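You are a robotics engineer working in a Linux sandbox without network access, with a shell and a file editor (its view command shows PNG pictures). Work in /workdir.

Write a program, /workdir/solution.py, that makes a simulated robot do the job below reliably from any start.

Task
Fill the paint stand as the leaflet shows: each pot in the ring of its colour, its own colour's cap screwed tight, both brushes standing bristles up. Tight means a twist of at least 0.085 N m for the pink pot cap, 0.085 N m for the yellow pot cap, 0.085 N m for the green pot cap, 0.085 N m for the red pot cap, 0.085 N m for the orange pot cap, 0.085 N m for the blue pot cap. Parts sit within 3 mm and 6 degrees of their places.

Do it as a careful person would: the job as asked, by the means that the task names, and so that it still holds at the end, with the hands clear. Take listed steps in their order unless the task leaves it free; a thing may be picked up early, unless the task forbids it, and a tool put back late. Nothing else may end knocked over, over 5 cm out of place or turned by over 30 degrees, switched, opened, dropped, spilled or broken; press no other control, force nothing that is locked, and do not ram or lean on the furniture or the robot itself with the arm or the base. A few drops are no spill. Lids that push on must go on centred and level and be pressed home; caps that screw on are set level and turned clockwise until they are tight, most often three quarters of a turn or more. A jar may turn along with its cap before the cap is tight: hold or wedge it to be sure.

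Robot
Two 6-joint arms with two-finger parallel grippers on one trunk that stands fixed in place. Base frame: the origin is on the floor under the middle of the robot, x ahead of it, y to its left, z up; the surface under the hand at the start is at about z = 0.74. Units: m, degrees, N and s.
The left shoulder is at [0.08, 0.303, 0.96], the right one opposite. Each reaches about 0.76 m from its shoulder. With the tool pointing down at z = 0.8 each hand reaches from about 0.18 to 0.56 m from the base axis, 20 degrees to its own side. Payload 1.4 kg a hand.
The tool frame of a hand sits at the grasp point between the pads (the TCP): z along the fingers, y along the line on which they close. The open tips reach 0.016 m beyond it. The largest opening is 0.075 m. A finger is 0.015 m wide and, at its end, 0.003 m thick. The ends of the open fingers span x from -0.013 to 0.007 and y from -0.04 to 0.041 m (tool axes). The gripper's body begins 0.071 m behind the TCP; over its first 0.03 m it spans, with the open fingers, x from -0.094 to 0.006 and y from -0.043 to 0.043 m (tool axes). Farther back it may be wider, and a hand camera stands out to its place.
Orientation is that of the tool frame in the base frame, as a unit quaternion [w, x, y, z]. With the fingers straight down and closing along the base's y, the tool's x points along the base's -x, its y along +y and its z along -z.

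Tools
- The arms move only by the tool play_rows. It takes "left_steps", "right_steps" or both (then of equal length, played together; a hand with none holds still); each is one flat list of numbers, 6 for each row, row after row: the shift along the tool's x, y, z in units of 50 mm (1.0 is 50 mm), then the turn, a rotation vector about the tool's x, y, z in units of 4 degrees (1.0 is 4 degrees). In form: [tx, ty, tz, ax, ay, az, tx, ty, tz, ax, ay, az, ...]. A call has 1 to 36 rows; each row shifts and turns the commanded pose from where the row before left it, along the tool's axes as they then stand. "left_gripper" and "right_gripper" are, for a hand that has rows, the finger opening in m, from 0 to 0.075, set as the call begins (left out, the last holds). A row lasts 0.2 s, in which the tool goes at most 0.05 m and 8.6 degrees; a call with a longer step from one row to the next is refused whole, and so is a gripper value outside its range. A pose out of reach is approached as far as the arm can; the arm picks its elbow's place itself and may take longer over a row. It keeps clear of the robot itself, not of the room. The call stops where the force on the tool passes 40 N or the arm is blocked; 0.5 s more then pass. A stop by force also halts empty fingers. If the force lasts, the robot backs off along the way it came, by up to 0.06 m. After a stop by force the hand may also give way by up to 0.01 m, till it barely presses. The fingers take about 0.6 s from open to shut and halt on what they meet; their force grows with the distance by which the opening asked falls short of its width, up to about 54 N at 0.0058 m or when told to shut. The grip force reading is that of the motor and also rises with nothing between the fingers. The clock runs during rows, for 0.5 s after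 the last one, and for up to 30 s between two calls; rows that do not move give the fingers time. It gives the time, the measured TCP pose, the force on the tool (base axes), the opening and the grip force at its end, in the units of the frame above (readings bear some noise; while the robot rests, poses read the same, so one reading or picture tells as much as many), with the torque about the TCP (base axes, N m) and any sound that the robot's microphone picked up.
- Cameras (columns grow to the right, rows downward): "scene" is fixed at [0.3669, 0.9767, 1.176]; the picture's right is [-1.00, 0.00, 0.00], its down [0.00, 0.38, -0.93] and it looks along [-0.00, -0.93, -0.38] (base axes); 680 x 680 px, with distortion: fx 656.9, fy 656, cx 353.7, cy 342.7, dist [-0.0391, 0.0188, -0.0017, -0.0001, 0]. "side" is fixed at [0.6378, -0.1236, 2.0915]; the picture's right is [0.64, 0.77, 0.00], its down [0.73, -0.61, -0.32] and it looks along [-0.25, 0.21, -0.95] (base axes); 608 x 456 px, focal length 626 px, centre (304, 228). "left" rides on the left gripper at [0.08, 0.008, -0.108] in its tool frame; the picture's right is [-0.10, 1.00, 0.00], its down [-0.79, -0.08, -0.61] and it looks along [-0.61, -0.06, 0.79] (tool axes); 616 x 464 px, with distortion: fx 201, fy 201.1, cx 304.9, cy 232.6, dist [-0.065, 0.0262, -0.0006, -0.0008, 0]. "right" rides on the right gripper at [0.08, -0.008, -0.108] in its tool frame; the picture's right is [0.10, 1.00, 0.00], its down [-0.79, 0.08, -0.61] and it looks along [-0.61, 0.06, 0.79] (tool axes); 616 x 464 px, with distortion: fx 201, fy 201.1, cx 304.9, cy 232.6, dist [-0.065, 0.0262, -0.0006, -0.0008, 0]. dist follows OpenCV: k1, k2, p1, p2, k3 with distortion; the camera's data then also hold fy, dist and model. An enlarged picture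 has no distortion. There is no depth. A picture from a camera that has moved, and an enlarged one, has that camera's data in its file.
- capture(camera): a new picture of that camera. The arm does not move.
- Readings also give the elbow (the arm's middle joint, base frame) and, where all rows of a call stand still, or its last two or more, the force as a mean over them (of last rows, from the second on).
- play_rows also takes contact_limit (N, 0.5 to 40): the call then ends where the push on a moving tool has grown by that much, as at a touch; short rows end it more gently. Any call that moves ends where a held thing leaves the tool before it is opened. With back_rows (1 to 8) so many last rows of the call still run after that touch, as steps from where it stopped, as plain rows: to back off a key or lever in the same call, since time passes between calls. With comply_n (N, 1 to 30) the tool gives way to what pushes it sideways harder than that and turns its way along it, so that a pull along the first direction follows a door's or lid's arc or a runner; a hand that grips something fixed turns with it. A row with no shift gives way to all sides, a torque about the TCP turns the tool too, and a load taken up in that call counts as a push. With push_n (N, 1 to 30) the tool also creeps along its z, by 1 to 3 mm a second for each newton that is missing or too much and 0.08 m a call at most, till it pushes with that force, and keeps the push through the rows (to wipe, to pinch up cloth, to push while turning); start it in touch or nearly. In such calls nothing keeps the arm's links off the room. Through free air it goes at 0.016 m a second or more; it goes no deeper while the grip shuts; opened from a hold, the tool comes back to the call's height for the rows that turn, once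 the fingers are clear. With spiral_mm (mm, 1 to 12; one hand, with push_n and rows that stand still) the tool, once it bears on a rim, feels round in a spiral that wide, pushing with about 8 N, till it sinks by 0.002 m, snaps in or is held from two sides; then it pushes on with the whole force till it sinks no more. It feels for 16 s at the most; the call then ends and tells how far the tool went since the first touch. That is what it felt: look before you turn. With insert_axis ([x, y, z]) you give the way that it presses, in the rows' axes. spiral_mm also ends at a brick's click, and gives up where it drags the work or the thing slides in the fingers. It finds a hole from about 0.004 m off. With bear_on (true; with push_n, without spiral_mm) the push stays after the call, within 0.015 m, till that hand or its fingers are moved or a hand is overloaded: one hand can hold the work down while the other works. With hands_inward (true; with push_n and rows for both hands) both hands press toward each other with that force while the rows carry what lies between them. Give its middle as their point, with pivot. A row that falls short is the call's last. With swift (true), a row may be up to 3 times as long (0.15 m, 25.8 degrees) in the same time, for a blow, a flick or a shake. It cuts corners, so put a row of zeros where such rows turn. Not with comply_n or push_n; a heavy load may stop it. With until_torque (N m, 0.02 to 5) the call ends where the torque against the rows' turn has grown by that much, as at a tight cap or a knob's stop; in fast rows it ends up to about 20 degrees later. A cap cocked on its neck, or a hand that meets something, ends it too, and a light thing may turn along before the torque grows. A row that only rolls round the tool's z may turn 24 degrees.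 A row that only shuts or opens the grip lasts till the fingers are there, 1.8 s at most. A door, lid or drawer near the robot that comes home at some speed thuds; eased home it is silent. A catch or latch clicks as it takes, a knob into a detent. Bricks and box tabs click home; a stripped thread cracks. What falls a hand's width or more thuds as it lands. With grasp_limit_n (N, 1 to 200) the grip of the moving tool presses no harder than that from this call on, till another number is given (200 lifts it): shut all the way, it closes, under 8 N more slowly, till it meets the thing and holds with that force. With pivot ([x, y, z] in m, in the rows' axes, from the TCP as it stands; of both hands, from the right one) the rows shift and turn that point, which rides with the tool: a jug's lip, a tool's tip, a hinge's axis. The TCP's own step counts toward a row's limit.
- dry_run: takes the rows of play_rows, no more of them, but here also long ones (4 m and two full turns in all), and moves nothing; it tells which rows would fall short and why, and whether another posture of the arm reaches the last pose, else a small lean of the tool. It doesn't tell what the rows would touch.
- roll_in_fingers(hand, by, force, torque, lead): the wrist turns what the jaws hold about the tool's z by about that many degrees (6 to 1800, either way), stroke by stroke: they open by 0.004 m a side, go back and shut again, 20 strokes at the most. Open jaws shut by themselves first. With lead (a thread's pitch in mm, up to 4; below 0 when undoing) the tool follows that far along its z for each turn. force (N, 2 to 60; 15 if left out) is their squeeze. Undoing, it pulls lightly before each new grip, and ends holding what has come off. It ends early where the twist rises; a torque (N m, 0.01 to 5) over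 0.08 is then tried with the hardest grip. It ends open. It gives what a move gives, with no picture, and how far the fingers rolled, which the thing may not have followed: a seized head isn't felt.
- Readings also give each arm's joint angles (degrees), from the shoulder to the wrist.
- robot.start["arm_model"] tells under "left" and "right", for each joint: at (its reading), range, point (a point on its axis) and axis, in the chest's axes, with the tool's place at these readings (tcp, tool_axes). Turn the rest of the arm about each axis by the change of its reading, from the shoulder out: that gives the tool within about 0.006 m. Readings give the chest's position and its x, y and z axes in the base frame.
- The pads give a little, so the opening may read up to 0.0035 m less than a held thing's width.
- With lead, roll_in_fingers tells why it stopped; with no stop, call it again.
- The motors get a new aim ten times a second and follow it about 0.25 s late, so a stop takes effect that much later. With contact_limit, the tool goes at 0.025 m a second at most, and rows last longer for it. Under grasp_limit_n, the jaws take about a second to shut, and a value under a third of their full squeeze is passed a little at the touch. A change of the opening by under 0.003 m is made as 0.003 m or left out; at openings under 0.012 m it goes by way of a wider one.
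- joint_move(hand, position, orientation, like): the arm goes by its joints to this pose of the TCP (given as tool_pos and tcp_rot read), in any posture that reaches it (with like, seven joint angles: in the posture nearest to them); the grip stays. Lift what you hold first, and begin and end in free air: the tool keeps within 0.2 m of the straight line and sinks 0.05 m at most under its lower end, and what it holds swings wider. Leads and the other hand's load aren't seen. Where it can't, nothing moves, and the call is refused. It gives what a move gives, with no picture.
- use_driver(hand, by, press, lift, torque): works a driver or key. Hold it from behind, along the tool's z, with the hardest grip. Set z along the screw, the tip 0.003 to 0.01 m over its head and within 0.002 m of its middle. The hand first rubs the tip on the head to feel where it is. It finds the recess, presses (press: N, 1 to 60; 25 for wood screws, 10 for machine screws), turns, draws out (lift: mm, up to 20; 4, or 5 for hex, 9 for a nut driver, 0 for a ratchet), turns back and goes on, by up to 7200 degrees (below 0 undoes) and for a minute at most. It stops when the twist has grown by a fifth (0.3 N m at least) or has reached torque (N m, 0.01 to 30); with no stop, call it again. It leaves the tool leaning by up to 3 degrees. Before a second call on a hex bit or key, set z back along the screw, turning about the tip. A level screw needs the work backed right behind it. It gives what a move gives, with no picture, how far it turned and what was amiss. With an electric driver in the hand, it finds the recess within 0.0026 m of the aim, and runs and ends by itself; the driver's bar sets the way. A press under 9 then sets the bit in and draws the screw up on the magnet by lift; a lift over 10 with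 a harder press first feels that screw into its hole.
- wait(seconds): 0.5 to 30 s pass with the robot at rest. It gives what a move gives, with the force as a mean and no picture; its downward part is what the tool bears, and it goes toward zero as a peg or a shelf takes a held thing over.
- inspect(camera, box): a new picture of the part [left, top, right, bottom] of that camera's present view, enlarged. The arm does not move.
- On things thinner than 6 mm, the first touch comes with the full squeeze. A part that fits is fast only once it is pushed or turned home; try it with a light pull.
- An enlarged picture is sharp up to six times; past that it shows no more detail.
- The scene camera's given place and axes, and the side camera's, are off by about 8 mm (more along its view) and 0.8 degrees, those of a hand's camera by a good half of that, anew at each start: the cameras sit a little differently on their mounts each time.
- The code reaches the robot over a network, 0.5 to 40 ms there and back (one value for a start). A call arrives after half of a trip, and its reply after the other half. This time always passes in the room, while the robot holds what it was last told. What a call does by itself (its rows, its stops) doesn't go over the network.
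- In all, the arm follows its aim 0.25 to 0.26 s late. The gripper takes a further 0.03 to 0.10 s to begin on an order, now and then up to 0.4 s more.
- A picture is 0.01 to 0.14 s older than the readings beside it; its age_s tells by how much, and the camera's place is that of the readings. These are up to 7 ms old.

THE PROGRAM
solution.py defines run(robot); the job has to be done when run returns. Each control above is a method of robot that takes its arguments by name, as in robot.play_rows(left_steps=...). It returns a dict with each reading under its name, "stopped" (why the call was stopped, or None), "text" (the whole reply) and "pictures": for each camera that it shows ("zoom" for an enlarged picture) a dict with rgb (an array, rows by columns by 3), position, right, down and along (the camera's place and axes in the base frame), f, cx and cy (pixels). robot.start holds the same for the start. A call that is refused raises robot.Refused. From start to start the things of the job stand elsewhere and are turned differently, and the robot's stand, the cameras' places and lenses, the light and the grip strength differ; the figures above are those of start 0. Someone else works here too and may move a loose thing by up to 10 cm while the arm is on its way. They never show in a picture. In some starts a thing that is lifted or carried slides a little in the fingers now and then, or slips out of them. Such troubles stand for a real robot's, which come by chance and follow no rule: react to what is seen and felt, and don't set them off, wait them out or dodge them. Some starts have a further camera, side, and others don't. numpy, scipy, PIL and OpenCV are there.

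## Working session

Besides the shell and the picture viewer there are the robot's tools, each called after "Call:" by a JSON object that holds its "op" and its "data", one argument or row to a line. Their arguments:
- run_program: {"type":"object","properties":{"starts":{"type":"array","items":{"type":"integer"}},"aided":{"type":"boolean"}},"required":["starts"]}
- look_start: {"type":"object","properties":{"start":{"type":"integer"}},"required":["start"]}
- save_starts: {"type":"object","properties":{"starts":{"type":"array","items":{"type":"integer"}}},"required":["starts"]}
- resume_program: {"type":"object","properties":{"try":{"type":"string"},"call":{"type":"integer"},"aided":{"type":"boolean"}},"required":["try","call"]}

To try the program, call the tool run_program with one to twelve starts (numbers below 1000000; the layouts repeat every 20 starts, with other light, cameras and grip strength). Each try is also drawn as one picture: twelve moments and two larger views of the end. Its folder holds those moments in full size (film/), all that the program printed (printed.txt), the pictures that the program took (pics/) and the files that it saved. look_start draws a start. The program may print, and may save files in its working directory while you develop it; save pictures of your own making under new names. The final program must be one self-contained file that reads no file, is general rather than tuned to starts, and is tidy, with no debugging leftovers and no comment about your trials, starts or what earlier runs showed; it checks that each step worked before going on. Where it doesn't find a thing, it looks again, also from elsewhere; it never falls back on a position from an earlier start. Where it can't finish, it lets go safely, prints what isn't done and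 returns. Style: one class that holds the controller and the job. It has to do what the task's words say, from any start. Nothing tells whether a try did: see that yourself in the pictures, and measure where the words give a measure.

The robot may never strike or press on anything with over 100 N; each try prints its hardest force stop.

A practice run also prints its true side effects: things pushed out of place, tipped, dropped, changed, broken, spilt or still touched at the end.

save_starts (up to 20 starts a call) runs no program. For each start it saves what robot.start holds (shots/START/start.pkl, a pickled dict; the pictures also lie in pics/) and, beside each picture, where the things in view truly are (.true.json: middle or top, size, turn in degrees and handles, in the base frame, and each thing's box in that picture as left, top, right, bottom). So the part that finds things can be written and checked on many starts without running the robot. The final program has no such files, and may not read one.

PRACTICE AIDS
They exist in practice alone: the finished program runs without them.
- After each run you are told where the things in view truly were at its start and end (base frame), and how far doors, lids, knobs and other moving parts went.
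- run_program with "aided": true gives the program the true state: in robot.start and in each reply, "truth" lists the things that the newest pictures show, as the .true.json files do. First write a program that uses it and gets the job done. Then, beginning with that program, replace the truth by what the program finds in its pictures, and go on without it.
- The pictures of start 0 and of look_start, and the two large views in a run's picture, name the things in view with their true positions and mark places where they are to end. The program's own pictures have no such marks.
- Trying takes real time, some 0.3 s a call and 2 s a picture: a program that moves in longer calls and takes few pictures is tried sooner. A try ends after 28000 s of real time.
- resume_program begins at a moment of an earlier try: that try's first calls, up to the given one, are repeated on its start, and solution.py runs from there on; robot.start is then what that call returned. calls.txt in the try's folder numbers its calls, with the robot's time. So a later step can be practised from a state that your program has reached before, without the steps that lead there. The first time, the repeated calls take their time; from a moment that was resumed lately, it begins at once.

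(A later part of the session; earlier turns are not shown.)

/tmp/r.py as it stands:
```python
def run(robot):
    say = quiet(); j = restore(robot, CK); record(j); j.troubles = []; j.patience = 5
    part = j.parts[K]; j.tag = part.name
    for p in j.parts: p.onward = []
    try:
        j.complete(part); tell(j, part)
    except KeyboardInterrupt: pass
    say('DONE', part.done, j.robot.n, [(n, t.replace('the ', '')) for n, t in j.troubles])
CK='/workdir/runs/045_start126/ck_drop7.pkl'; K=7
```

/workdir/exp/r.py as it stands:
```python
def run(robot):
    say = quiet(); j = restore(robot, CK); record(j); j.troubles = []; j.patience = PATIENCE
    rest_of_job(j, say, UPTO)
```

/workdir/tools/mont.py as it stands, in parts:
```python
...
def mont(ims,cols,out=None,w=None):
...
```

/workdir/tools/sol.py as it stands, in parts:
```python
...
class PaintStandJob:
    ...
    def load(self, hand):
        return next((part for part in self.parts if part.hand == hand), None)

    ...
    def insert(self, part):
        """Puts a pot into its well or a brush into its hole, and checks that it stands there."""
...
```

```bash
cd /workdir; ls runs/055_start400 runs/055_start400/film; ls runs/055_start400/pics | wc -l; ls runs/055_start400/pics | tail -5; head -c 600 runs/055_start400/calls.txt; cat tools/dev.py; cat exp/e8.py; cat tools/res.sh; cat tools/vw.py; du -sh runs; df -h /workdir | tail -1
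```

```text
runs/055_start400:
calls.txt
film
film.png
pics
printed.txt
solution.py

runs/055_start400/film:
00_0s.png
01_52s.png
02_108s.png
03_160s.png
04_252s.png
05_390s.png
06_607s.png
07_796s.png
08_987s.png
09_1156s.png
10_1426s.png
11_1678s.png
1036
995_zoom.png
996_zoom.json
996_zoom.png
999_zoom.json
999_zoom.png
1 2.8 s play_rows
2 3.5 s joint_move
3 8.1 s play_rows
4 8.8 s joint_move
5 9.9 s play_rows
6 9.9 s inspect
7 11.3 s play_rows
8 11.3 s inspect
9 12.7 s play_rows
10 12.7 s inspect
11 14.1 s play_rows
12 14.1 s inspect
13 15.2 s play_rows
14 15.3 s inspect
15 16.6 s play_rows
16 16.6 s inspect
17 18.0 s play_rows
18 18.0 s inspect
19 19.4 s play_rows
20 19.4 s inspect
21 22.0 s play_rows
22 22.7 s joint_move
23 22.8 s capture
24 23.1 s inspect
25 25.4 s play_rows
26 26.1 s joint_move
27 26.2 s inspect
28 29.1 s play_rows
29 29.8 s joint_move
30 29.9 s inspect
31 34.2 s play_rows
32 34.9 s join
# ---- dev harness
import pickle, os, time, sys
np.set_printoptions(precision=4, suppress=True, linewidth=170)
class Spy:
    def __init__(s, robot):
        s.r = robot; s.start = robot.start; s.Refused = robot.Refused; s.n = 0; s.truth = {}; s.log = []
        s.note(robot.start)
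    def note(s, r):
        for t in r.get('truth') or []:
            n = t['name']
            if 'brush' in n: n = 'brush%d' % sum(1 for u in r['truth'][:r['truth'].index(t)] if 'brush' in u['name'])
            s.truth[n] = t
    def __getattr__(s, k):
        def f(**a):
            r = getattr(s.r, k)(**a)
            if k != 'dry_run': s.n += 1
            s.note(r); s.log.append((s.n, k, a, {x: y for x, y in r.items() if x != 'pictures'}))
            if r.get('stopped'): print('STOP', s.n, k, r['stopped'])
            if k == 'play_rows':
                extra = [l for l in r['text'].split('\n') if l.split(':')[0] not in r or 'sound' in l or 'heard' in l]
                if extra: print('NOTE', s.n, extra)
            return r
        return f
def keep(job, name):
    os.makedirs('/workdir/ck', exist_ok=True)
    d = {k: v for k, v in job.__dict__.items() if k not in ('robot',) and not callable(v)}
    pickle.dump((d, job.robot.n, job.robot.truth), open(f'ck_{name}.pkl', 'wb')); print('CHECKPOINT', name, job.robot.n)
def restore(robot, path, cls=None):
    job = object.__new__(cls or PaintStandJob); d, n, truth = pickle.load(open(path, 'rb'))
    job.__dict__.update(d); job.emptied = [e for e in getattr(job, "emptied", []) if len(e) == 3]; job.setbacks = 0; job.robot = Spy(robot); job.robot.n = n; job.robot.truth = {**truth, **job.robot.truth}; return job
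def record(job):
    look = job.look; os.makedirs('views', exist_ok=True)
    def f(hand, *a, **k):
        v = look(hand, *a, **k); d = dict(v.__dict__); d['rgb'] = d['rgb'].astype('u1')
        fr = sys._getframe(1)
        pickle.dump(dict(view=d, hand=hand, pose=job.pose(hand), stand=job.stand(), width=job.now[hand + '_width'], by=fr.f_code.co_name, args=(lambda L: (L['part'].kind, L['part'].colour, L['foot'], L['axis'], np.array(L['slack']) * MM, L['lean'], 0. if L['part'].spot is None else -L['part'].spot[2]))(fr.f_locals) if fr.f_code.co_name == 'measure' else None, tag=getattr(job, 'tag', None), truth=dict(job.robot.truth)), open('views/%04d.pkl' % job.robot.n, 'wb'))
        v.n = job.robot.n
        return v
    job.look = f
def show(job, hand, *names):
    r = job.now; p, R = job.pose(hand)
    print(job.robot.n, 'p', p, 'F', r.get(hand + '_mean force', r[hand + '_contact_force']), 'T', r[hand + '_torque'], 'w', r[hand + '_width'], r[hand + '_finger_force'], *[(job.robot.truth[n]['centre'], job.robot.truth[n]['yaw'], job.robot.truth[n]['tilt']) for n in names])
def quiet():
    import builtins
    f = open('log.txt', 'w', buffering=1); real = builtins.print
    def p(*a, **k): real(*a, file=f, **{x: y for x, y in k.items() if x != 'file'})
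    builtins.print = p
    return real
def tname(part): return part.colour + (' paint pot' if part.kind == 'pot' else ' pot cap')
def true_part(j, part):
    T = j.robot.truth
    if part.kind == 'brush':
        b = T['brush%d' % (part is j.parts[13])]; ax = facing((b['yaw'] + 90) * DEG); return np.array(b['centre']) - ax * .068, ax
    return np.array(T[tname(part)]['centre']) - UP * LENGTH[part.kind] / 2, UP
def _dbg(j, hand, cap):
    T = j.robot.truth
    if not T: return ''
    c, p = T[cap.colour + ' pot cap'], T[cap.colour + ' paint pot']
    return 'rel %d pot %d' % ((c['yaw'] - p['yaw'] + 180) % 360 - 180, p['yaw']), c['centre'], c['tilt'], p['tilt']
PaintStandJob.dbg = _dbg
def tell(j, part):
    T = j.robot.truth
    if not T: return
    st = T['paint stand']; f, ax = true_part(j, part); t = T[tname(part)] if part.kind != 'brush' else None
    print('TRUE', part.name, np.round(((f - st['centre']) @ rot_z(st['yaw'] * DEG) - [0, 0, .017] - part.home) / MM, 1) if t else [(b['centre'], b['tilt']) for b in (T['brush0'], T.get('brush1', T['brush0']))], t and t['tilt'], 'seen', None if part.spot is None else np.round((part.spot - part.home) / MM, 1))
def _setback(j, e):
    j.troubles = getattr(j, 'troubles', []) + [(j.robot.n, str(e))]
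    if len(j.troubles) > getattr(j, 'patience', 6): raise KeyboardInterrupt
PaintStandJob.on_setback = _setback
def rest_of_job(j, say, upto=14):
    try:
        for k, part in enumerate(j.parts[:upto]):
            if part.done: continue
            keep(j, str(k)); j.tag = part.name; print('=====', part.name)
            if not j.complete(part): break
            tell(j, part)
        for h in HANDS: j.park(h)
    except KeyboardInterrupt: pass
    say('DONE', sum(p.done for p in j.parts), [(n, t.replace('the ', '')) for n, t in getattr(j, 'troubles', [])])
def _rel(j, cap, heading):
    T = j.robot.truth
    if not T: return ''
    c, p = T[cap.colour + ' pot cap'], T[cap.colour + ' paint pot']
    return 'true', np.round((np.array(c['centre']) - p['centre'] - [0, 0, .024]) @ rot_z(heading) / MM, 1), c['tilt']
PaintStandJob.rel = _rel
def run(robot):
    say = quiet(); j = PaintStandJob(Spy(robot)); record(j)
    j.prepare(); rest_of_job(j, say)
#!/bin/sh
# res.sh RUN K [UPTO] [PATIENCE]: build a resume from checkpoint K and tell its call number
cd /workdir; (cat exp/r.py; echo "CK='/workdir/runs/$1/ck_$2.pkl'; UPTO=${3:-14}; PATIENCE=${4:-3}") > /tmp/r.py; tools/build.sh /tmp/r.py; grep "CHECKPOINT $2 " runs/$1/log.txt
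import sys,pickle,glob,cv2
sys.path.insert(0,'/workdir/tools')
from mont import mont
# vw.py RUN cols width n n n...
run=sys.argv[1];ims=[]
for n in sys.argv[4:]:
    d=pickle.load(open(f'/workdir/runs/{run}/views/{int(n):04d}.pkl','rb'));im=d['view']['rgb'][...,::-1].copy()
    cv2.putText(im,n,(5,30),0,1,(255,255,255),2);ims.append(im)
mont(ims,int(sys.argv[2]),'/workdir/v/a.png',int(sys.argv[3]) or None)
17G	runs
/dev/vda        252G   19G   63G  23% /
```

View /workdir/runs/055_start400/film.png

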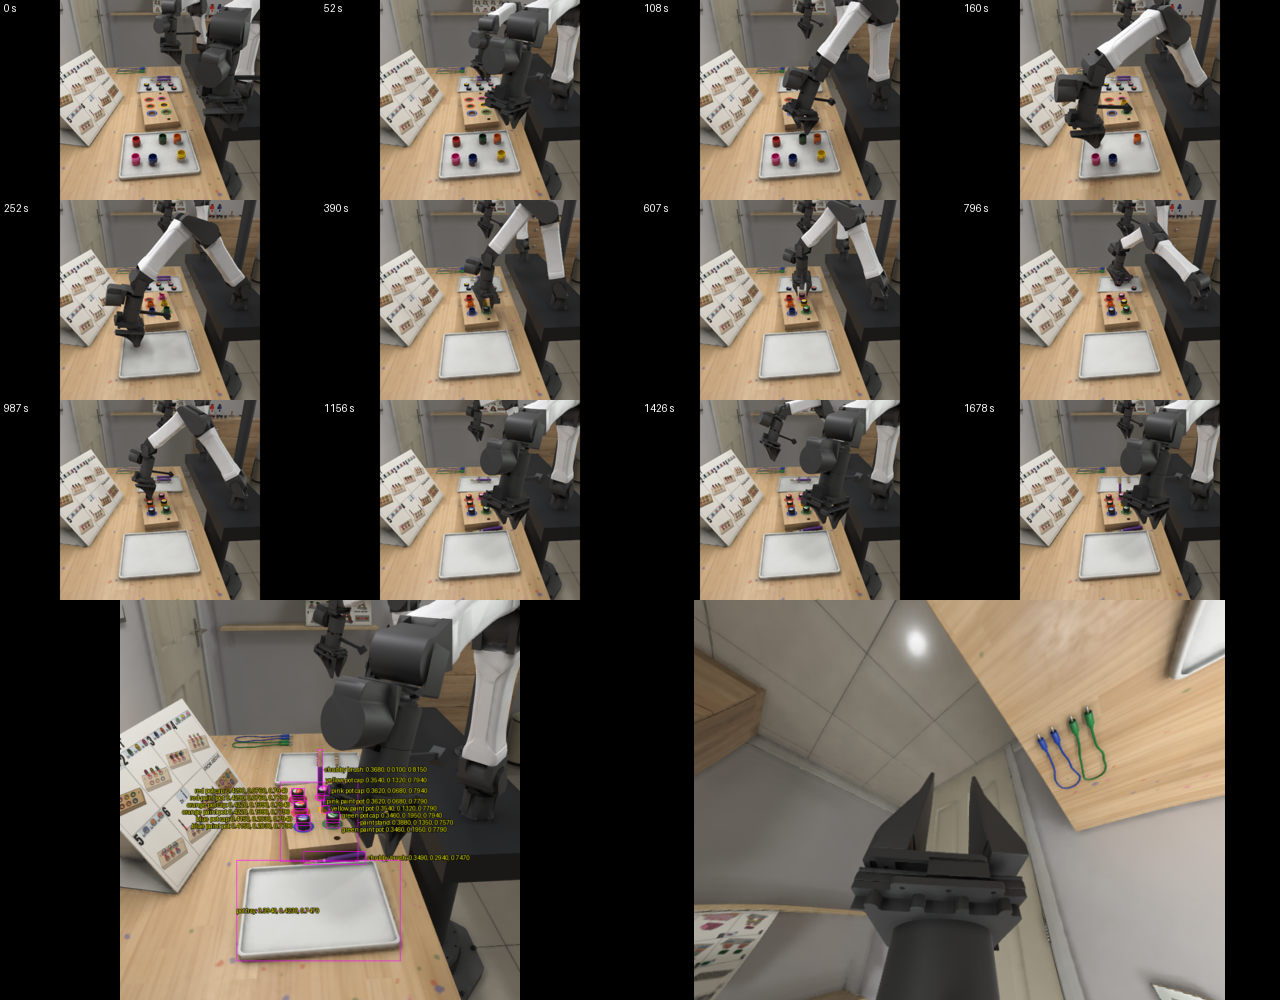

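```bash
cd /workdir && cat tools/mont.py; awk '$2>1040 && $2<1160' runs/055_start400/calls.txt | awk '{printf "%s:%s:%s ", $1,$2,substr($4,1,4)}'; echo; cat runs/055_start400/pics/995_zoom.json
```

```text
import sys,cv2,numpy as np
def mont(ims,cols,out=None,w=None):
    ims=[cv2.imread(i) if isinstance(i,str) else i for i in ims]
    if w: ims=[cv2.resize(i,(w,int(i.shape[0]*w/i.shape[1])),interpolation=cv2.INTER_AREA if w<i.shape[1] else cv2.INTER_CUBIC) for i in ims]
    H=max(i.shape[0] for i in ims);W=max(i.shape[1] for i in ims)
    rows=(len(ims)+cols-1)//cols
    M=np.zeros((rows*H,cols*W,3),np.uint8)
    for k,i in enumerate(ims):
        r,c=divmod(k,cols);M[r*H:r*H+i.shape[0],c*W:c*W+i.shape[1]]=i
    if out: cv2.imwrite(out,M)
    return M
if __name__=='__main__':
    mont(sys.argv[4:],int(sys.argv[2]),sys.argv[1],int(sys.argv[3]) or None)
626:1040.5:join 627:1043.7:play 628:1044.4:join 629:1045.7:play 630:1045.8:insp 631:1046.3:insp 632:1048.4:play 633:1048.4:insp 634:1050.1:play 635:1052.6:play 636:1054.6:play 637:1054.6:insp 638:1060.4:play 639:1061.1:join 640:1061.2:insp 641:1062.7:play 642:1066.7:play 643:1067.4:join 644:1067.4:insp 645:1070.2:play 646:1070.3:insp 647:1072.0:play 648:1074.5:play 649:1075.8:play 650:1078.2:play 651:1082.7:play 652:1083.4:join 653:1083.5:insp 654:1086.6:play 655:1087.3:join 656:1087.3:insp 657:1087.5:insp 658:1089.0:play 659:1089.0:insp 660:1089.2:insp 661:1092.3:play 662:1092.4:insp 663:1092.6:insp 664:1094.1:play 665:1094.2:insp 666:1096.7:play 667:1096.7:insp 668:1096.9:insp 669:1098.4:play 670:1098.4:insp 671:1100.9:play 672:1101.0:insp 673:1101.1:insp 674:1102.6:play 675:1102.7:insp 676:1105.2:play 677:1107.1:play 678:1108.4:play 679:1110.4:play 680:1110.4:insp 681:1110.6:insp 682:1116.1:play 683:1116.8:join 684:1116.9:insp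 685:1117.0:insp 686:1122.5:play 687:1123.3:join 688:1123.3:insp 689:1123.5:insp 690:1128.4:play 691:1129.2:join 692:1131.5:play 693:1132.2:join 694:1132.3:insp 695:1132.6:insp 696:1132.9:insp 697:1135.1:play 698:1135.9:join 699:1135.9:insp 700:1136.0:insp 701:1136.1:insp 702:1138.7:play 703:1139.4:join 704:1139.5:insp 705:1139.5:insp 706:1139.7:insp 707:1141.8:play 708:1142.6:join 709:1142.6:insp 710:1143.0:insp 711:1143.4:insp 712:1146.6:play 713:1147.3:join 714:1147.4:insp 715:1147.5:insp 716:1147.5:insp 717:1150.3:play 718:1151.1:join 719:1151.1:insp 720:1151.2:insp 721:1151.3:insp 722:1155.9:play 723:1156.7:join 724:1156.7:insp 725:1156.8:insp 726:1156.9:insp 
{"position": [0.2435, -0.3435, 1.0608], "right": [0.0873, 0.9959, 0.0258], "down": [0.8624, -0.0885, 0.4984], "along": [0.4986, -0.0213, -0.8666], "f": 528.1, "cx": 94.3, "cy": 392.0, "age_s": 0.133}
```

```bash
cd /workdir && cat > tools/pv.py <<'E'
import sys,glob,cv2
sys.path.insert(0,'/workdir/tools')
from mont import mont
# pv.py RUN cols width n n n... : the program's own pictures
run=sys.argv[1];ims=[]
for n in sys.argv[4:]:
    f=glob.glob(f'/workdir/runs/{run}/pics/{int(n):03d}_*.png')
    if not f: print('none',n); continue
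    im=cv2.imread(f[0]); cv2.putText(im,n,(5,40),0,1.3,(255,255,255),3);ims.append(im)
mont(ims,int(sys.argv[2]),'/workdir/v/a.png',int(sys.argv[3]) or None)
E
python3 tools/pv.py 055_start400 4 320 656 657 659 660 662 663 667 668 670 672 673 675 680 681 684 685
```

```text
none 656
none 657
none 659
none 660
none 662
none 663
none 667
none 668
none 670
none 672
none 673
none 675
none 680
none 681
none 684
none 685Traceback (most recent call last):
  File "/workdir/tools/pv.py", line 10, in <module>
    mont(ims,int(sys.argv[2]),'/workdir/v/a.png',int(sys.argv[3]) or None)
    ~~~~^^^^^^^^^^^^^^^^^^^^^^^^^^^^^^^^^^^^^^^^^^^^^^^^^^^^^^^^^^^^^^^^^^
  File "/workdir/tools/mont.py", line 5, in mont
    H=max(i.shape[0] for i in ims);W=max(i.shape[1] for i in ims)
ValueError: max() iterable argument is empty
```

View /workdir/v/a.png

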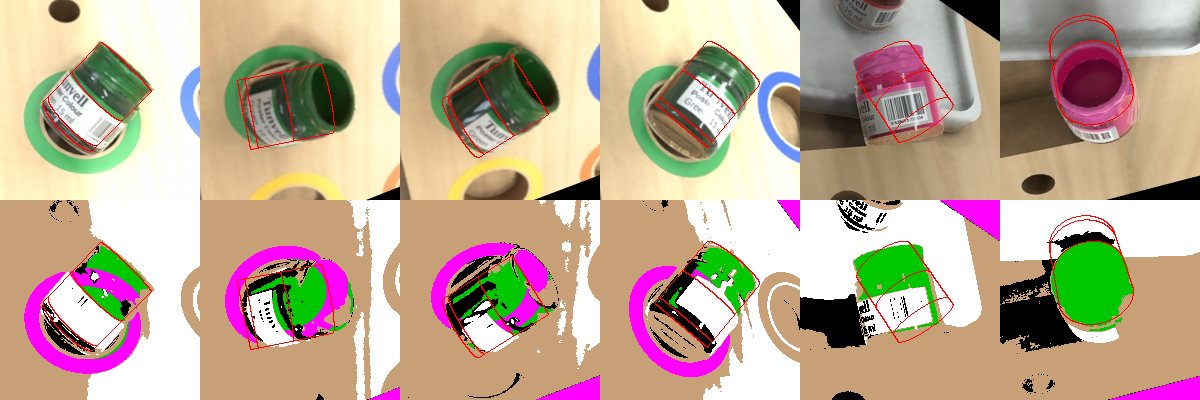

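```bash
cd /workdir && ls runs/055_start400/pics | grep png | sed 's/_.*//' | sort -n | tr '\n' ' ' | cut -c1-3000; echo; grep -c 'inspect\|capture' runs/055_start400/calls.txt; tail -2 runs/055_start400/calls.txt
```

```text
000 000 000 000 007 009 011 014 016 018 020 023 026 027 031 034 038 041 045 052 055 059 062 066 072 073 075 078 079 085 086 094 095 099 100 103 108 111 112 114 115 121 122 127 128 130 135 138 139 142 143 148 149 154 155 157 162 165 166 169 170 175 176 181 182 184 189 192 193 195 196 202 203 207 208 210 215 218 219 221 222 228 229 233 234 236 241 244 245 247 248 254 255 259 260 262 267 270 271 272 274 276 277 280 287 288 290 293 295 327 328 334 335 337 342 345 346 347 349 351 352 354 364 365 367 369 371 402 403 407 408 410 415 418 419 420 422 424 425 427 434 435 437 440 442 472 473 477 478 480 484 488 489 490 492 494 495 497 504 505 507 509 511 541 542 546 547 549 554 557 558 559 561 563 564 566 573 574 576 578 580 610 611 615 616 618 622 625 626 627 629 631 632 635 642 643 645 647 649 678 679 686 687 689 693 696 700 702 709 712 713 715 716 718 719 721 724 725 727 729 730 732 737 738 741 742 745 746 751 752 753 756 757 758 761 762 763 766 767 768 771 772 773 776 777 778 782 783 784 787 788 789 794 799 800 801 804 805 806 809 810 811 814 815 816 819 820 821 824 825 826 829 830 831 834 835 836 841 847 848 849 852 853 854 857 858 859 862 863 864 867 868 869 872 873 874 877 878 879 882 883 884 889 894 895 896 899 900 901 904 905 906 909 910 911 914 915 916 920 921 922 925 926 927 930 931 932 937 941 946 947 948 951 952 953 956 957 958 961 962 963 966 967 968 971 972 973 976 977 978 981 982 983 989 994 995 996 999 1000 1001 1004 1005 1006 1009 1010 1011 1014 1015 1016 1019 1020 1021 1024 1025 1026 1029 1030 1031 1036 1041 1042 1043 1046 1047 1048 1051 1052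 1053 1056 1057 1058 1061 1062 1063 1066 1067 1068 1072 1073 1074 1077 1078 1079 1084 1089 1090 1091 1094 1095 1096 1099 1100 1101 1104 1105 1106 1109 1110 1111 1114 1115 1116 1119 1120 1121 1124 1125 1126 1131 1136 1137 1138 1141 1142 1143 1147 1148 1149 1152 1153 1154 1157 1158 1159 1162 1163 1164 1167 1168 1169 1172 1173 1174 1179 1183 1188 1189 1190 1193 1194 1195 1198 1199 1200 1203 1204 1205 1208 1209 1210 1213 1214 1215 1218 1219 1220 1223 1224 1225 1231 1236 1237 1238 1241 1242 1243 1246 1247 1248 1251 1252 1253 1256 1257 1258 1261 1262 1263 1266 1267 1268 1271 1272 1273 1278 1284 1285 1287 1291 1294 1295 1297 1298 1300 1301 1303 1309 1310 

514
1248 1676.8 s play_rows
1249 1677.5 s joint_move
```

```bash
cd /workdir && cat > tools/pv.py <<'E'
import sys,glob,cv2,os
sys.path.insert(0,'/workdir/tools')
from mont import mont
# pv.py RUN cols width n n n... (or a-b): the program's own pictures by call number
def pics(run):
    fs=sorted((f for f in glob.glob(f'/workdir/runs/{run}/pics/*.png') if not os.path.basename(f).startswith('000')),key=lambda f:int(os.path.basename(f).split('_')[0]))
    ns=[int(l.split()[0]) for l in open(f'/workdir/runs/{run}/calls.txt') if 'inspect' in l or 'capture' in l]
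    return dict(zip(ns,fs))
if __name__=='__main__':
    P=pics(sys.argv[1]);ims=[];ns=[]
    for a in sys.argv[4:]:
        ns+=[n for n in P if int(a.split('-')[0])<=n<=int(a.split('-')[-1])]
    for n in ns:
        im=cv2.imread(P[n]); cv2.putText(im,str(n),(5,40),0,1.3,(255,255,255),3);ims.append(im)
    mont(ims,int(sys.argv[2]),'/workdir/v/a.png',int(sys.argv[3]) or None)
E
python3 tools/pv.py 055_start400 4 320 656-685
```

```text
(no output)
```

View /workdir/v/a.png

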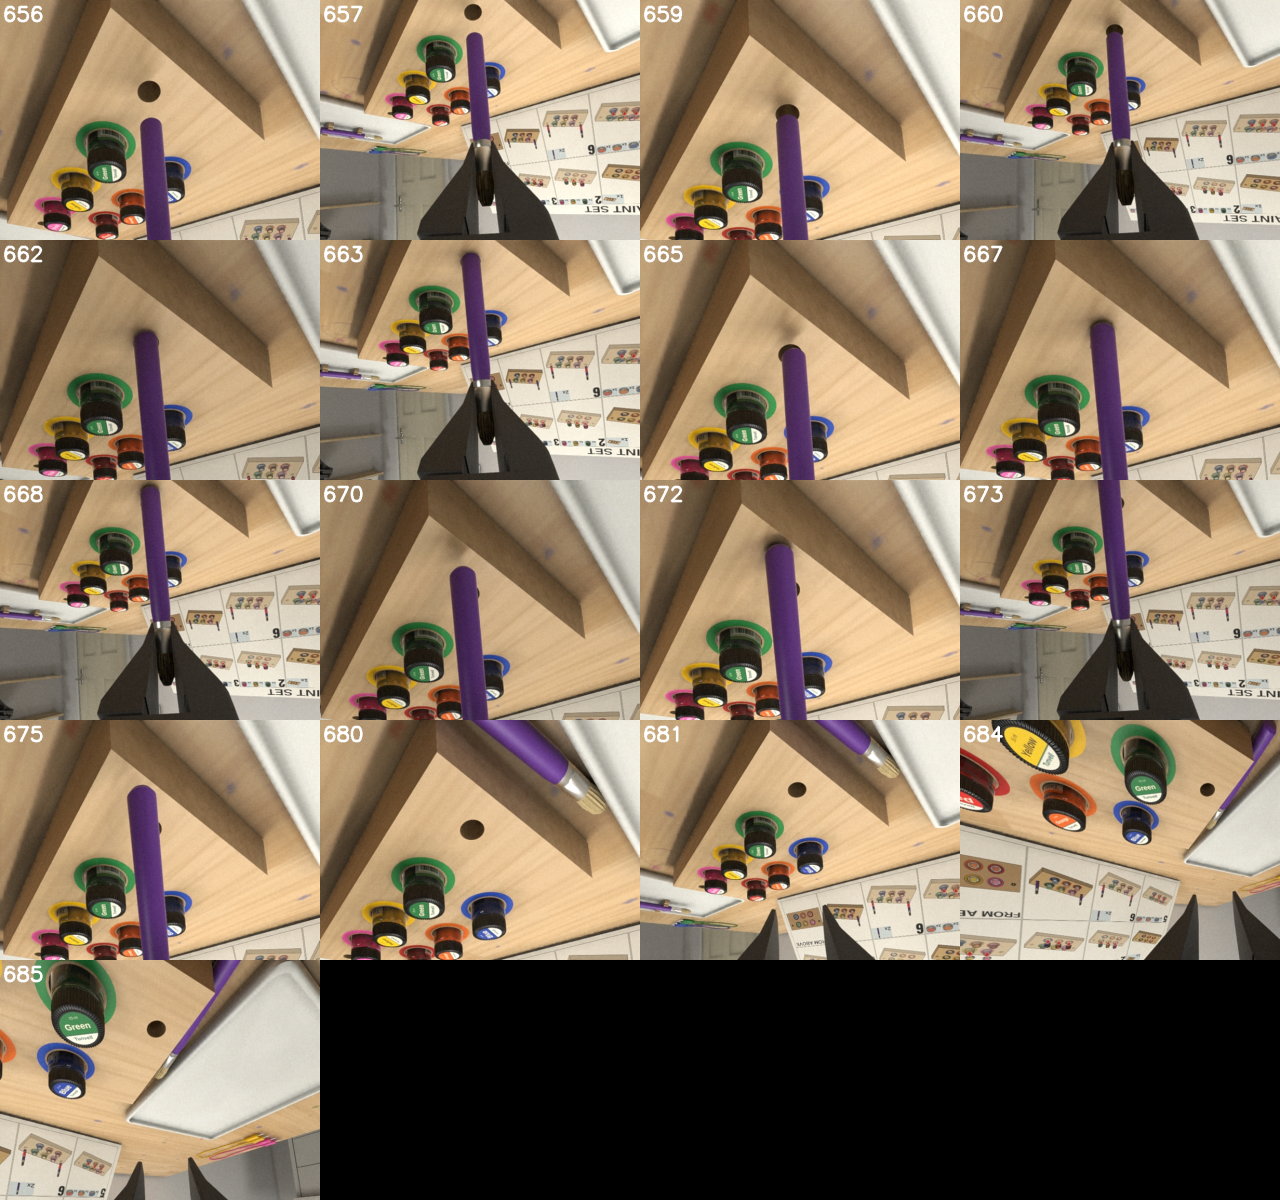

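```bash
cd /workdir && python3 - <<'E'
import sys; sys.path.insert(0,'tools')
from mont import mont
import cv2
ims=[]
for s in (403,409,416):
    im=cv2.imread(f'runs/055_start{s}/film.png'); ims.append(im[600:,120:520])
mont(ims,3,'v/b.png',None)
E
for s in 403 409 416 405; do echo $s; tail -1 runs/055_start$s/calls.txt; awk '$2>980 && $2<1150' runs/055_start$s/calls.txt | awk '{printf "%s%s ", $1,substr($4,1,1)}'; echo; done
```

```text
403
843 1371.5 s joint_move
588p 589p 590p 591p 592p 593p 594p 595p 596p 597p 598p 599p 600i 601i 602p 603j 604p 605j 606p 607i 608i 609p 610i 611p 612p 613p 614i 615p 616j 617i 618i 619i 620p 621i 622p 623i 624i 625p 626i 627p 628p 629p 630p 631j 632p 633j 634p 635i 636i 637p 638i 639p 640i 641p 642i 643p 644p 645p 646p 647p 648p 649p 650p 651p 652p 653p 654p 655p 656p 657p 658p 659p 660p 661p 662p 663p 664p 665p 666p 667p 668p 
409
759 1315.3 s joint_move
597p 598p 599i 600p 601j 602i 603i 604i 605p 606i 607p 608i 609i 610p 611i 612p 613p 614p 615p 616j 617p 618j 619p 620i 621i 622p 623i 624p 625i 626p 627i 628p 629p 630p 631p 632p 633p 634p 635p 636p 637p 638p 639p 640p 641p 642p 643p 644p 645p 646p 647p 648p 649p 650p 651p 652p 653p 654p 655i 656i 657p 658j 659p 660j 661p 662i 663i 664p 665i 666p 667p 668p 669i 670p 671j 672i 673i 674i 675p 676i 677p 678i 679i 680p 681i 
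416
1302 1656.1 s joint_move
599p 600p 601p 602p 603p 604p 605p 606p 607p 608p 609p 610p 611p 612p 613p 614p 615p 616i 617i 618p 619j 620p 621j 622p 623i 624i 625p 626i 627p 628p 629p 630i 631p 632j 633i 634i 635i 636p 637i 638p 639i 640i 641p 642i 643p 644p 645p 646p 647j 648p 649j 650p 651i 652i 653p 654i 655p 656i 657p 658i 659p 660p 661p 662p 663p 664p 665p 666p 667p 668p 669p 670p 671p 672p 673p 674p 675p 
405
950 1577.1 s joint_move
594p 595j 596i 597i 598i 599p 600i 601p 602i 603i 604p 605i 606p 607p 608p 609p 610j 611p 612i 613i 614p 615i 616p 617i 618p 619i 620p 621p 622p 623p 624p 625p 626p 627p 628p 629p 630p 631p 632p 633p 634p 635p 636p 637p 638p 639p 640p 641p 642p 643p 644p 645p 646p 647i 648i 649p 650j 651p 652i 653i 654p 655i 656p 657p 658p 659i 660p 661j 662i 663i 664i 665p 666i 667p 668i 669i 670p 671i 672p 673p 674p 675p 676j 677p 678i 679i 680p 681i 682p 683i 684p 685i 686p 687p 
```

View /workdir/v/b.png

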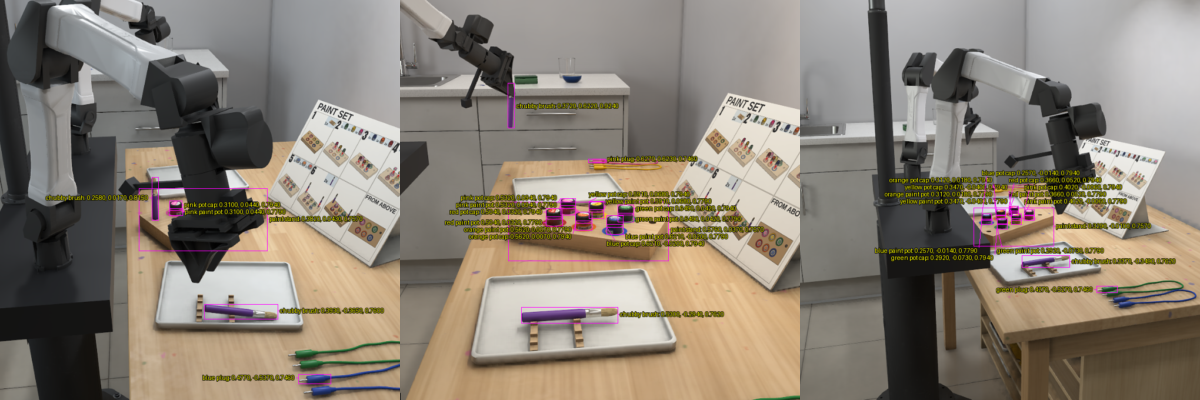

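```bash
cd /workdir && awk '$2>1150' runs/055_start403/calls.txt | awk '{printf "%s%s ", $1,substr($4,1,1)}'; echo; python3 tools/pv.py 055_start403 5 256 672-730
```

```text
669p 670i 671i 672p 673j 674p 675j 676p 677i 678i 679p 680i 681p 682p 683p 684p 685j 686i 687p 688j 689p 690i 691i 692p 693i 694p 695p 696p 697p 698j 699p 700i 701i 702p 703i 704p 705p 706p 707p 708j 709p 710i 711i 712p 713i 714p 715p 716p 717p 718j 719p 720i 721i 722p 723i 724p 725j 726p 727i 728i 729p 730i 731p 732j 733p 734i 735i 736p 737i 738p 739j 740p 741i 742i 743p 744i 745p 746j 747p 748i 749i 750p 751i 752p 753j 754p 755i 756i 757p 758i 759p 760p 761p 762p 763j 764p 765i 766i 767p 768i 769p 770p 771p 772p 773j 774p 775i 776i 777p 778i 779p 780p 781p 782p 783j 784p 785i 786i 787p 788i 789p 790j 791p 792i 793i 794p 795i 796p 797p 798p 799p 800j 801p 802i 803i 804p 805i 806p 807p 808p 809p 810j 811p 812i 813i 814p 815i 816p 817j 818p 819i 820i 821p 822i 823p 824p 825p 826i 827p 828j 829i 830i 831p 832i 833i 834p 835p 836p 837p 838i 839i 840p 841j 842p 843j 
```

View /workdir/v/a.png

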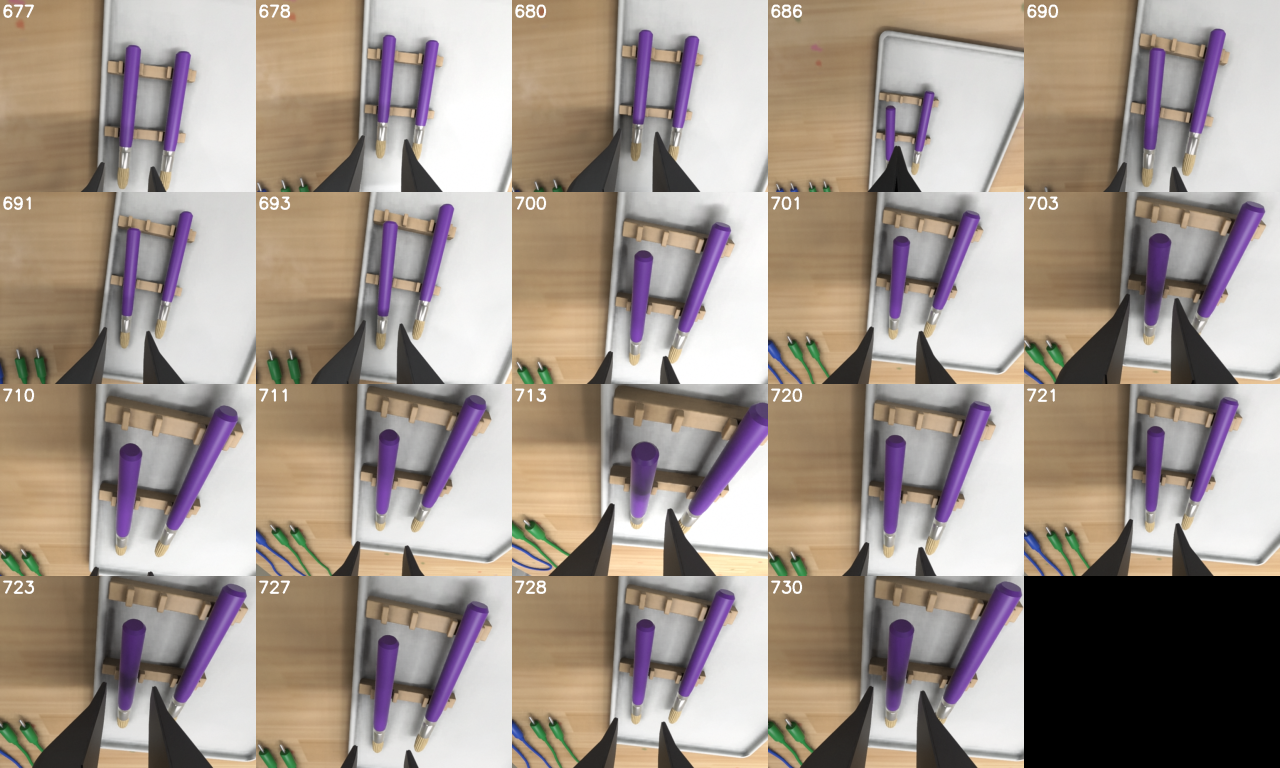

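```bash
cd /workdir && for s in 409 416; do awk '$1>675 && $1<765' runs/055_start$s/calls.txt | awk '{printf "%s%s ", $1,substr($4,1,1)}'; echo; done; python3 tools/pv.py 055_start409 6 212 725-759; cp v/a.png v/b.png;  python3 tools/pv.py 055_start416 6 212 690-740; python3 -c "
import cv2,numpy as np
cv2.imwrite('v/a.png',np.vstack([cv2.imread('v/b.png'),cv2.imread('v/a.png')]))"
```

```text
676i 677p 678i 679i 680p 681i 682p 683p 684p 685p 686j 687p 688j 689p 690i 691i 692p 693i 694p 695i 696p 697i 698p 699p 700p 701p 702p 703p 704p 705p 706p 707p 708p 709p 710p 711p 712p 713p 714p 715p 716p 717p 718p 719p 720p 721p 722p 723p 724p 725i 726i 727p 728j 729p 730j 731p 732i 733i 734p 735i 736p 737p 738p 739i 740p 741j 742i 743p 744p 745j 746i 747p 748i 749p 750p 751p 752p 753p 754j 755i 756p 757j 758p 759j 
676p 677p 678p 679p 680p 681p 682p 683p 684p 685p 686i 687i 688p 689j 690p 691j 692p 693i 694p 695j 696p 697i 698i 699p 700i 701p 702p 703p 704i 705p 706j 707i 708i 709p 710i 711i 712p 713i 714i 715p 716i 717p 718i 719i 720p 721i 722p 723p 724j 725i 726i 727i 728p 729j 730i 731i 732i 733p 734j 735i 736i 737i 738p 739j 740i 741i 742p 743j 744i 745i 746i 747p 748j 749i 750i 751i 752p 753j 754i 755i 756i 757p 758j 759i 760i 761p 762j 763i 764i 
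```

View /workdir/v/a.png

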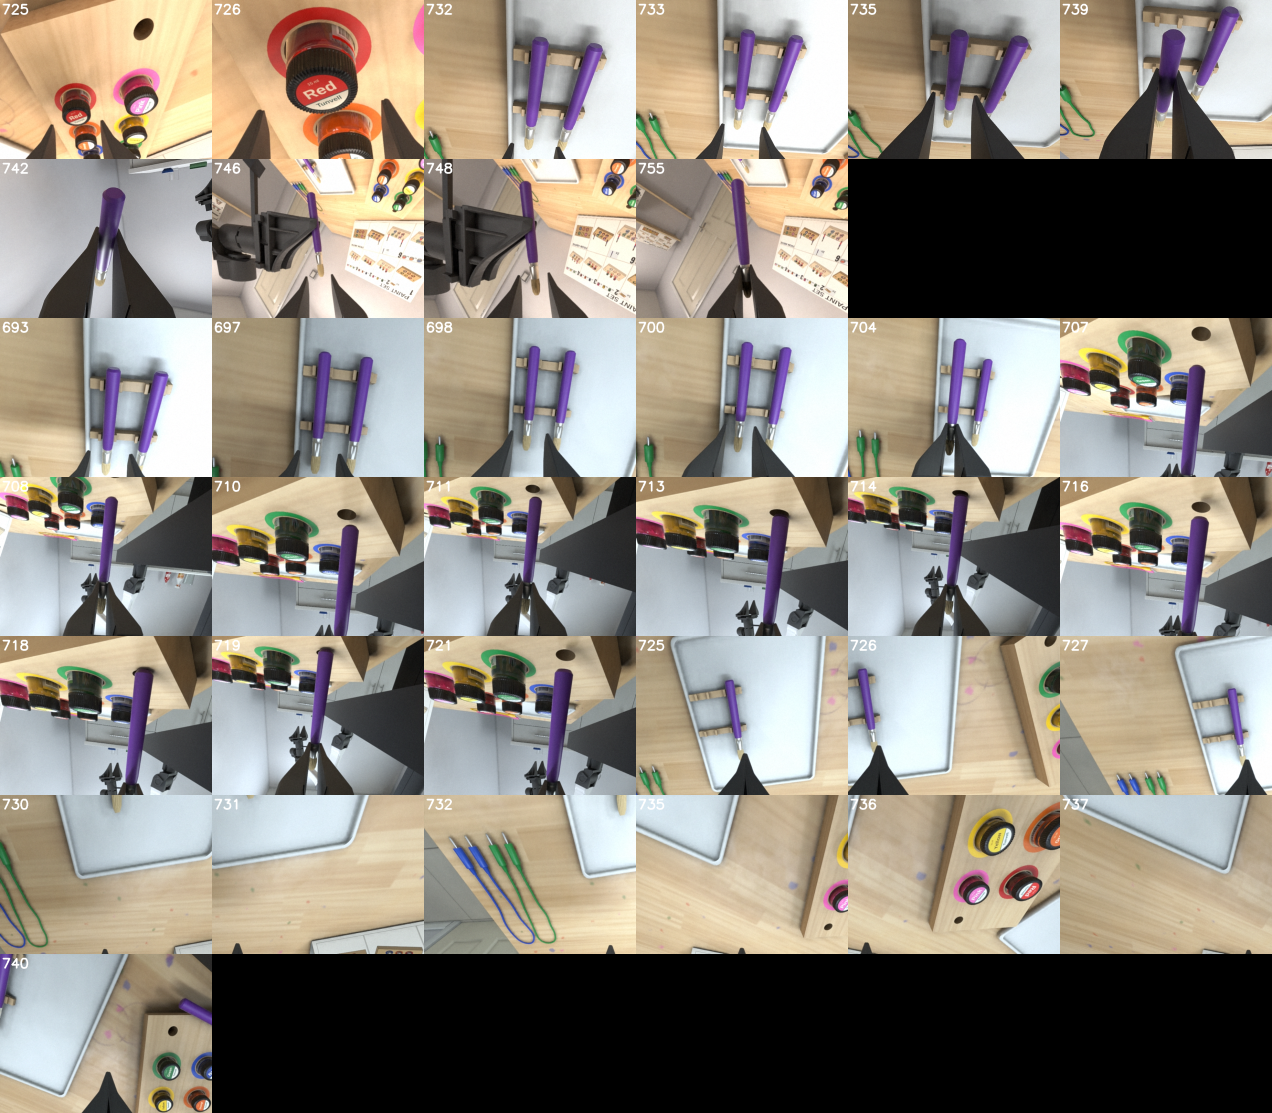

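```bash
cd /workdir
for d in runs/054_*; do echo "== $d"; awk '/===== purple/{f=1} f' $d/log.txt | grep 'ROUTE\|INSERT\|CLASP\|Setback' | cut -c1-110 | sed 's/purple brush//' | tr '\n' '|'; echo; done; python3 - <<'E'
import pickle
d=pickle.load(open('/workdir/runs/054_start306/ck_12.pkl','rb'))
print(d[2]['brush0'])
E
```

```text
== runs/054_start306
ROUTE  9.8 right 0.045 105 0 [('pass', array([0.098, 0.785]))]|CLASP 666  0.013|CLASP 679  0.0112|INSERT 692 [-0.4 -0.4 17. ]|ROUTE  9.8 right 0.045 105 1 [('pass', array([0.098, 0.785]))]|CLASP 708  0.013|CLASP 721  0.0114|INSERT 734 [-0.1 -0.4 15. ]|
== runs/054_start307
ROUTE  11.8 right 0.045 105 1 [('pass', array([0.098, 0.873]))]|CLASP 681  0.013|CLASP 694  0.0113|INSERT 707 [-0.4  0.1 18.2]|ROUTE  9.8 right 0.045 105 1 [('pass', array([0.098, 0.785]))]|CLASP 723  0.013|CLASP 736  0.0111|INSERT 749 [-0.7  0.  14.9]|
== runs/054_start312
ROUTE  9.7 right 0.098 75 -6 []|CLASP 701  0.011|INSERT 711 [-0.1 -0.4 18.3]|ROUTE  8.1 right 0.098 75 -6 []|CLASP 725  0.0113|INSERT 735 [-0.7 -0.5 14. ]|
== runs/054_start314
ROUTE  9.1 right 0.098 75 4 []|ROUTE  9.2 right 0.098 75 5 []|CLASP 692  0.0116|INSERT 702 [-0.1  0.7 16.1]|ROUTE  8.0 right 0.098 75 5 []|CLASP 716  0.0116|INSERT 726 [ 0.4  0.8 15.1]|
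== runs/054_start315
ROUTE  7.5 right 0.098 75 -1 []|CLASP 692  0.0115|INSERT 702 [-1.9  0.5 14.4]|ROUTE  9.8 right 0.045 105 -3 [('pass', array([0.098, 0.785]))]|CLASP 716  0.013|CLASP 729  0.0113|INSERT 742 [-0.1 -0.4 15.1]|
== runs/054_start318
ROUTE  13.1 right 0.098 105 0 [('pass', array([0.045, 1.571])), ('pass', array([0.098, 0.785]))]|CLASP 665  0.0112|CLASP 678  0.0132|CLASP 694  0.011|INSERT 707 [-0.3  0.5 15.8]|ROUTE  9.9 right 0.045 105 1 [('pass', array([0.098, 0.785]))]|CLASP 721  0.013|CLASP 734  0.0114|INSERT 747 [-1.  -0.2 15.5]|
== runs/054_start319
ROUTE  10.5 right 0.045 105 1 [('pass', array([0.098, 0.785]))]|CLASP 631  0.0128|CLASP 644  0.0112|INSERT 657 [ 0.1 -0.5 16.7]|ROUTE  10.8 right 0.045 105 1 [('pass', array([0.098, 0.785]))]|CLASP 673  0.0128|CLASP 686  0.0116|INSERT 699 [ 0.2  0.8 14.6]|
{'name': 'chubby brush', 'centre': [0.413, -0.25, 0.762], 'size': [0.014, 0.014, 0.136], 'yaw': -92.0, 'tilt': 90, 'foot_top_z': [0.754, 0.77]}
```

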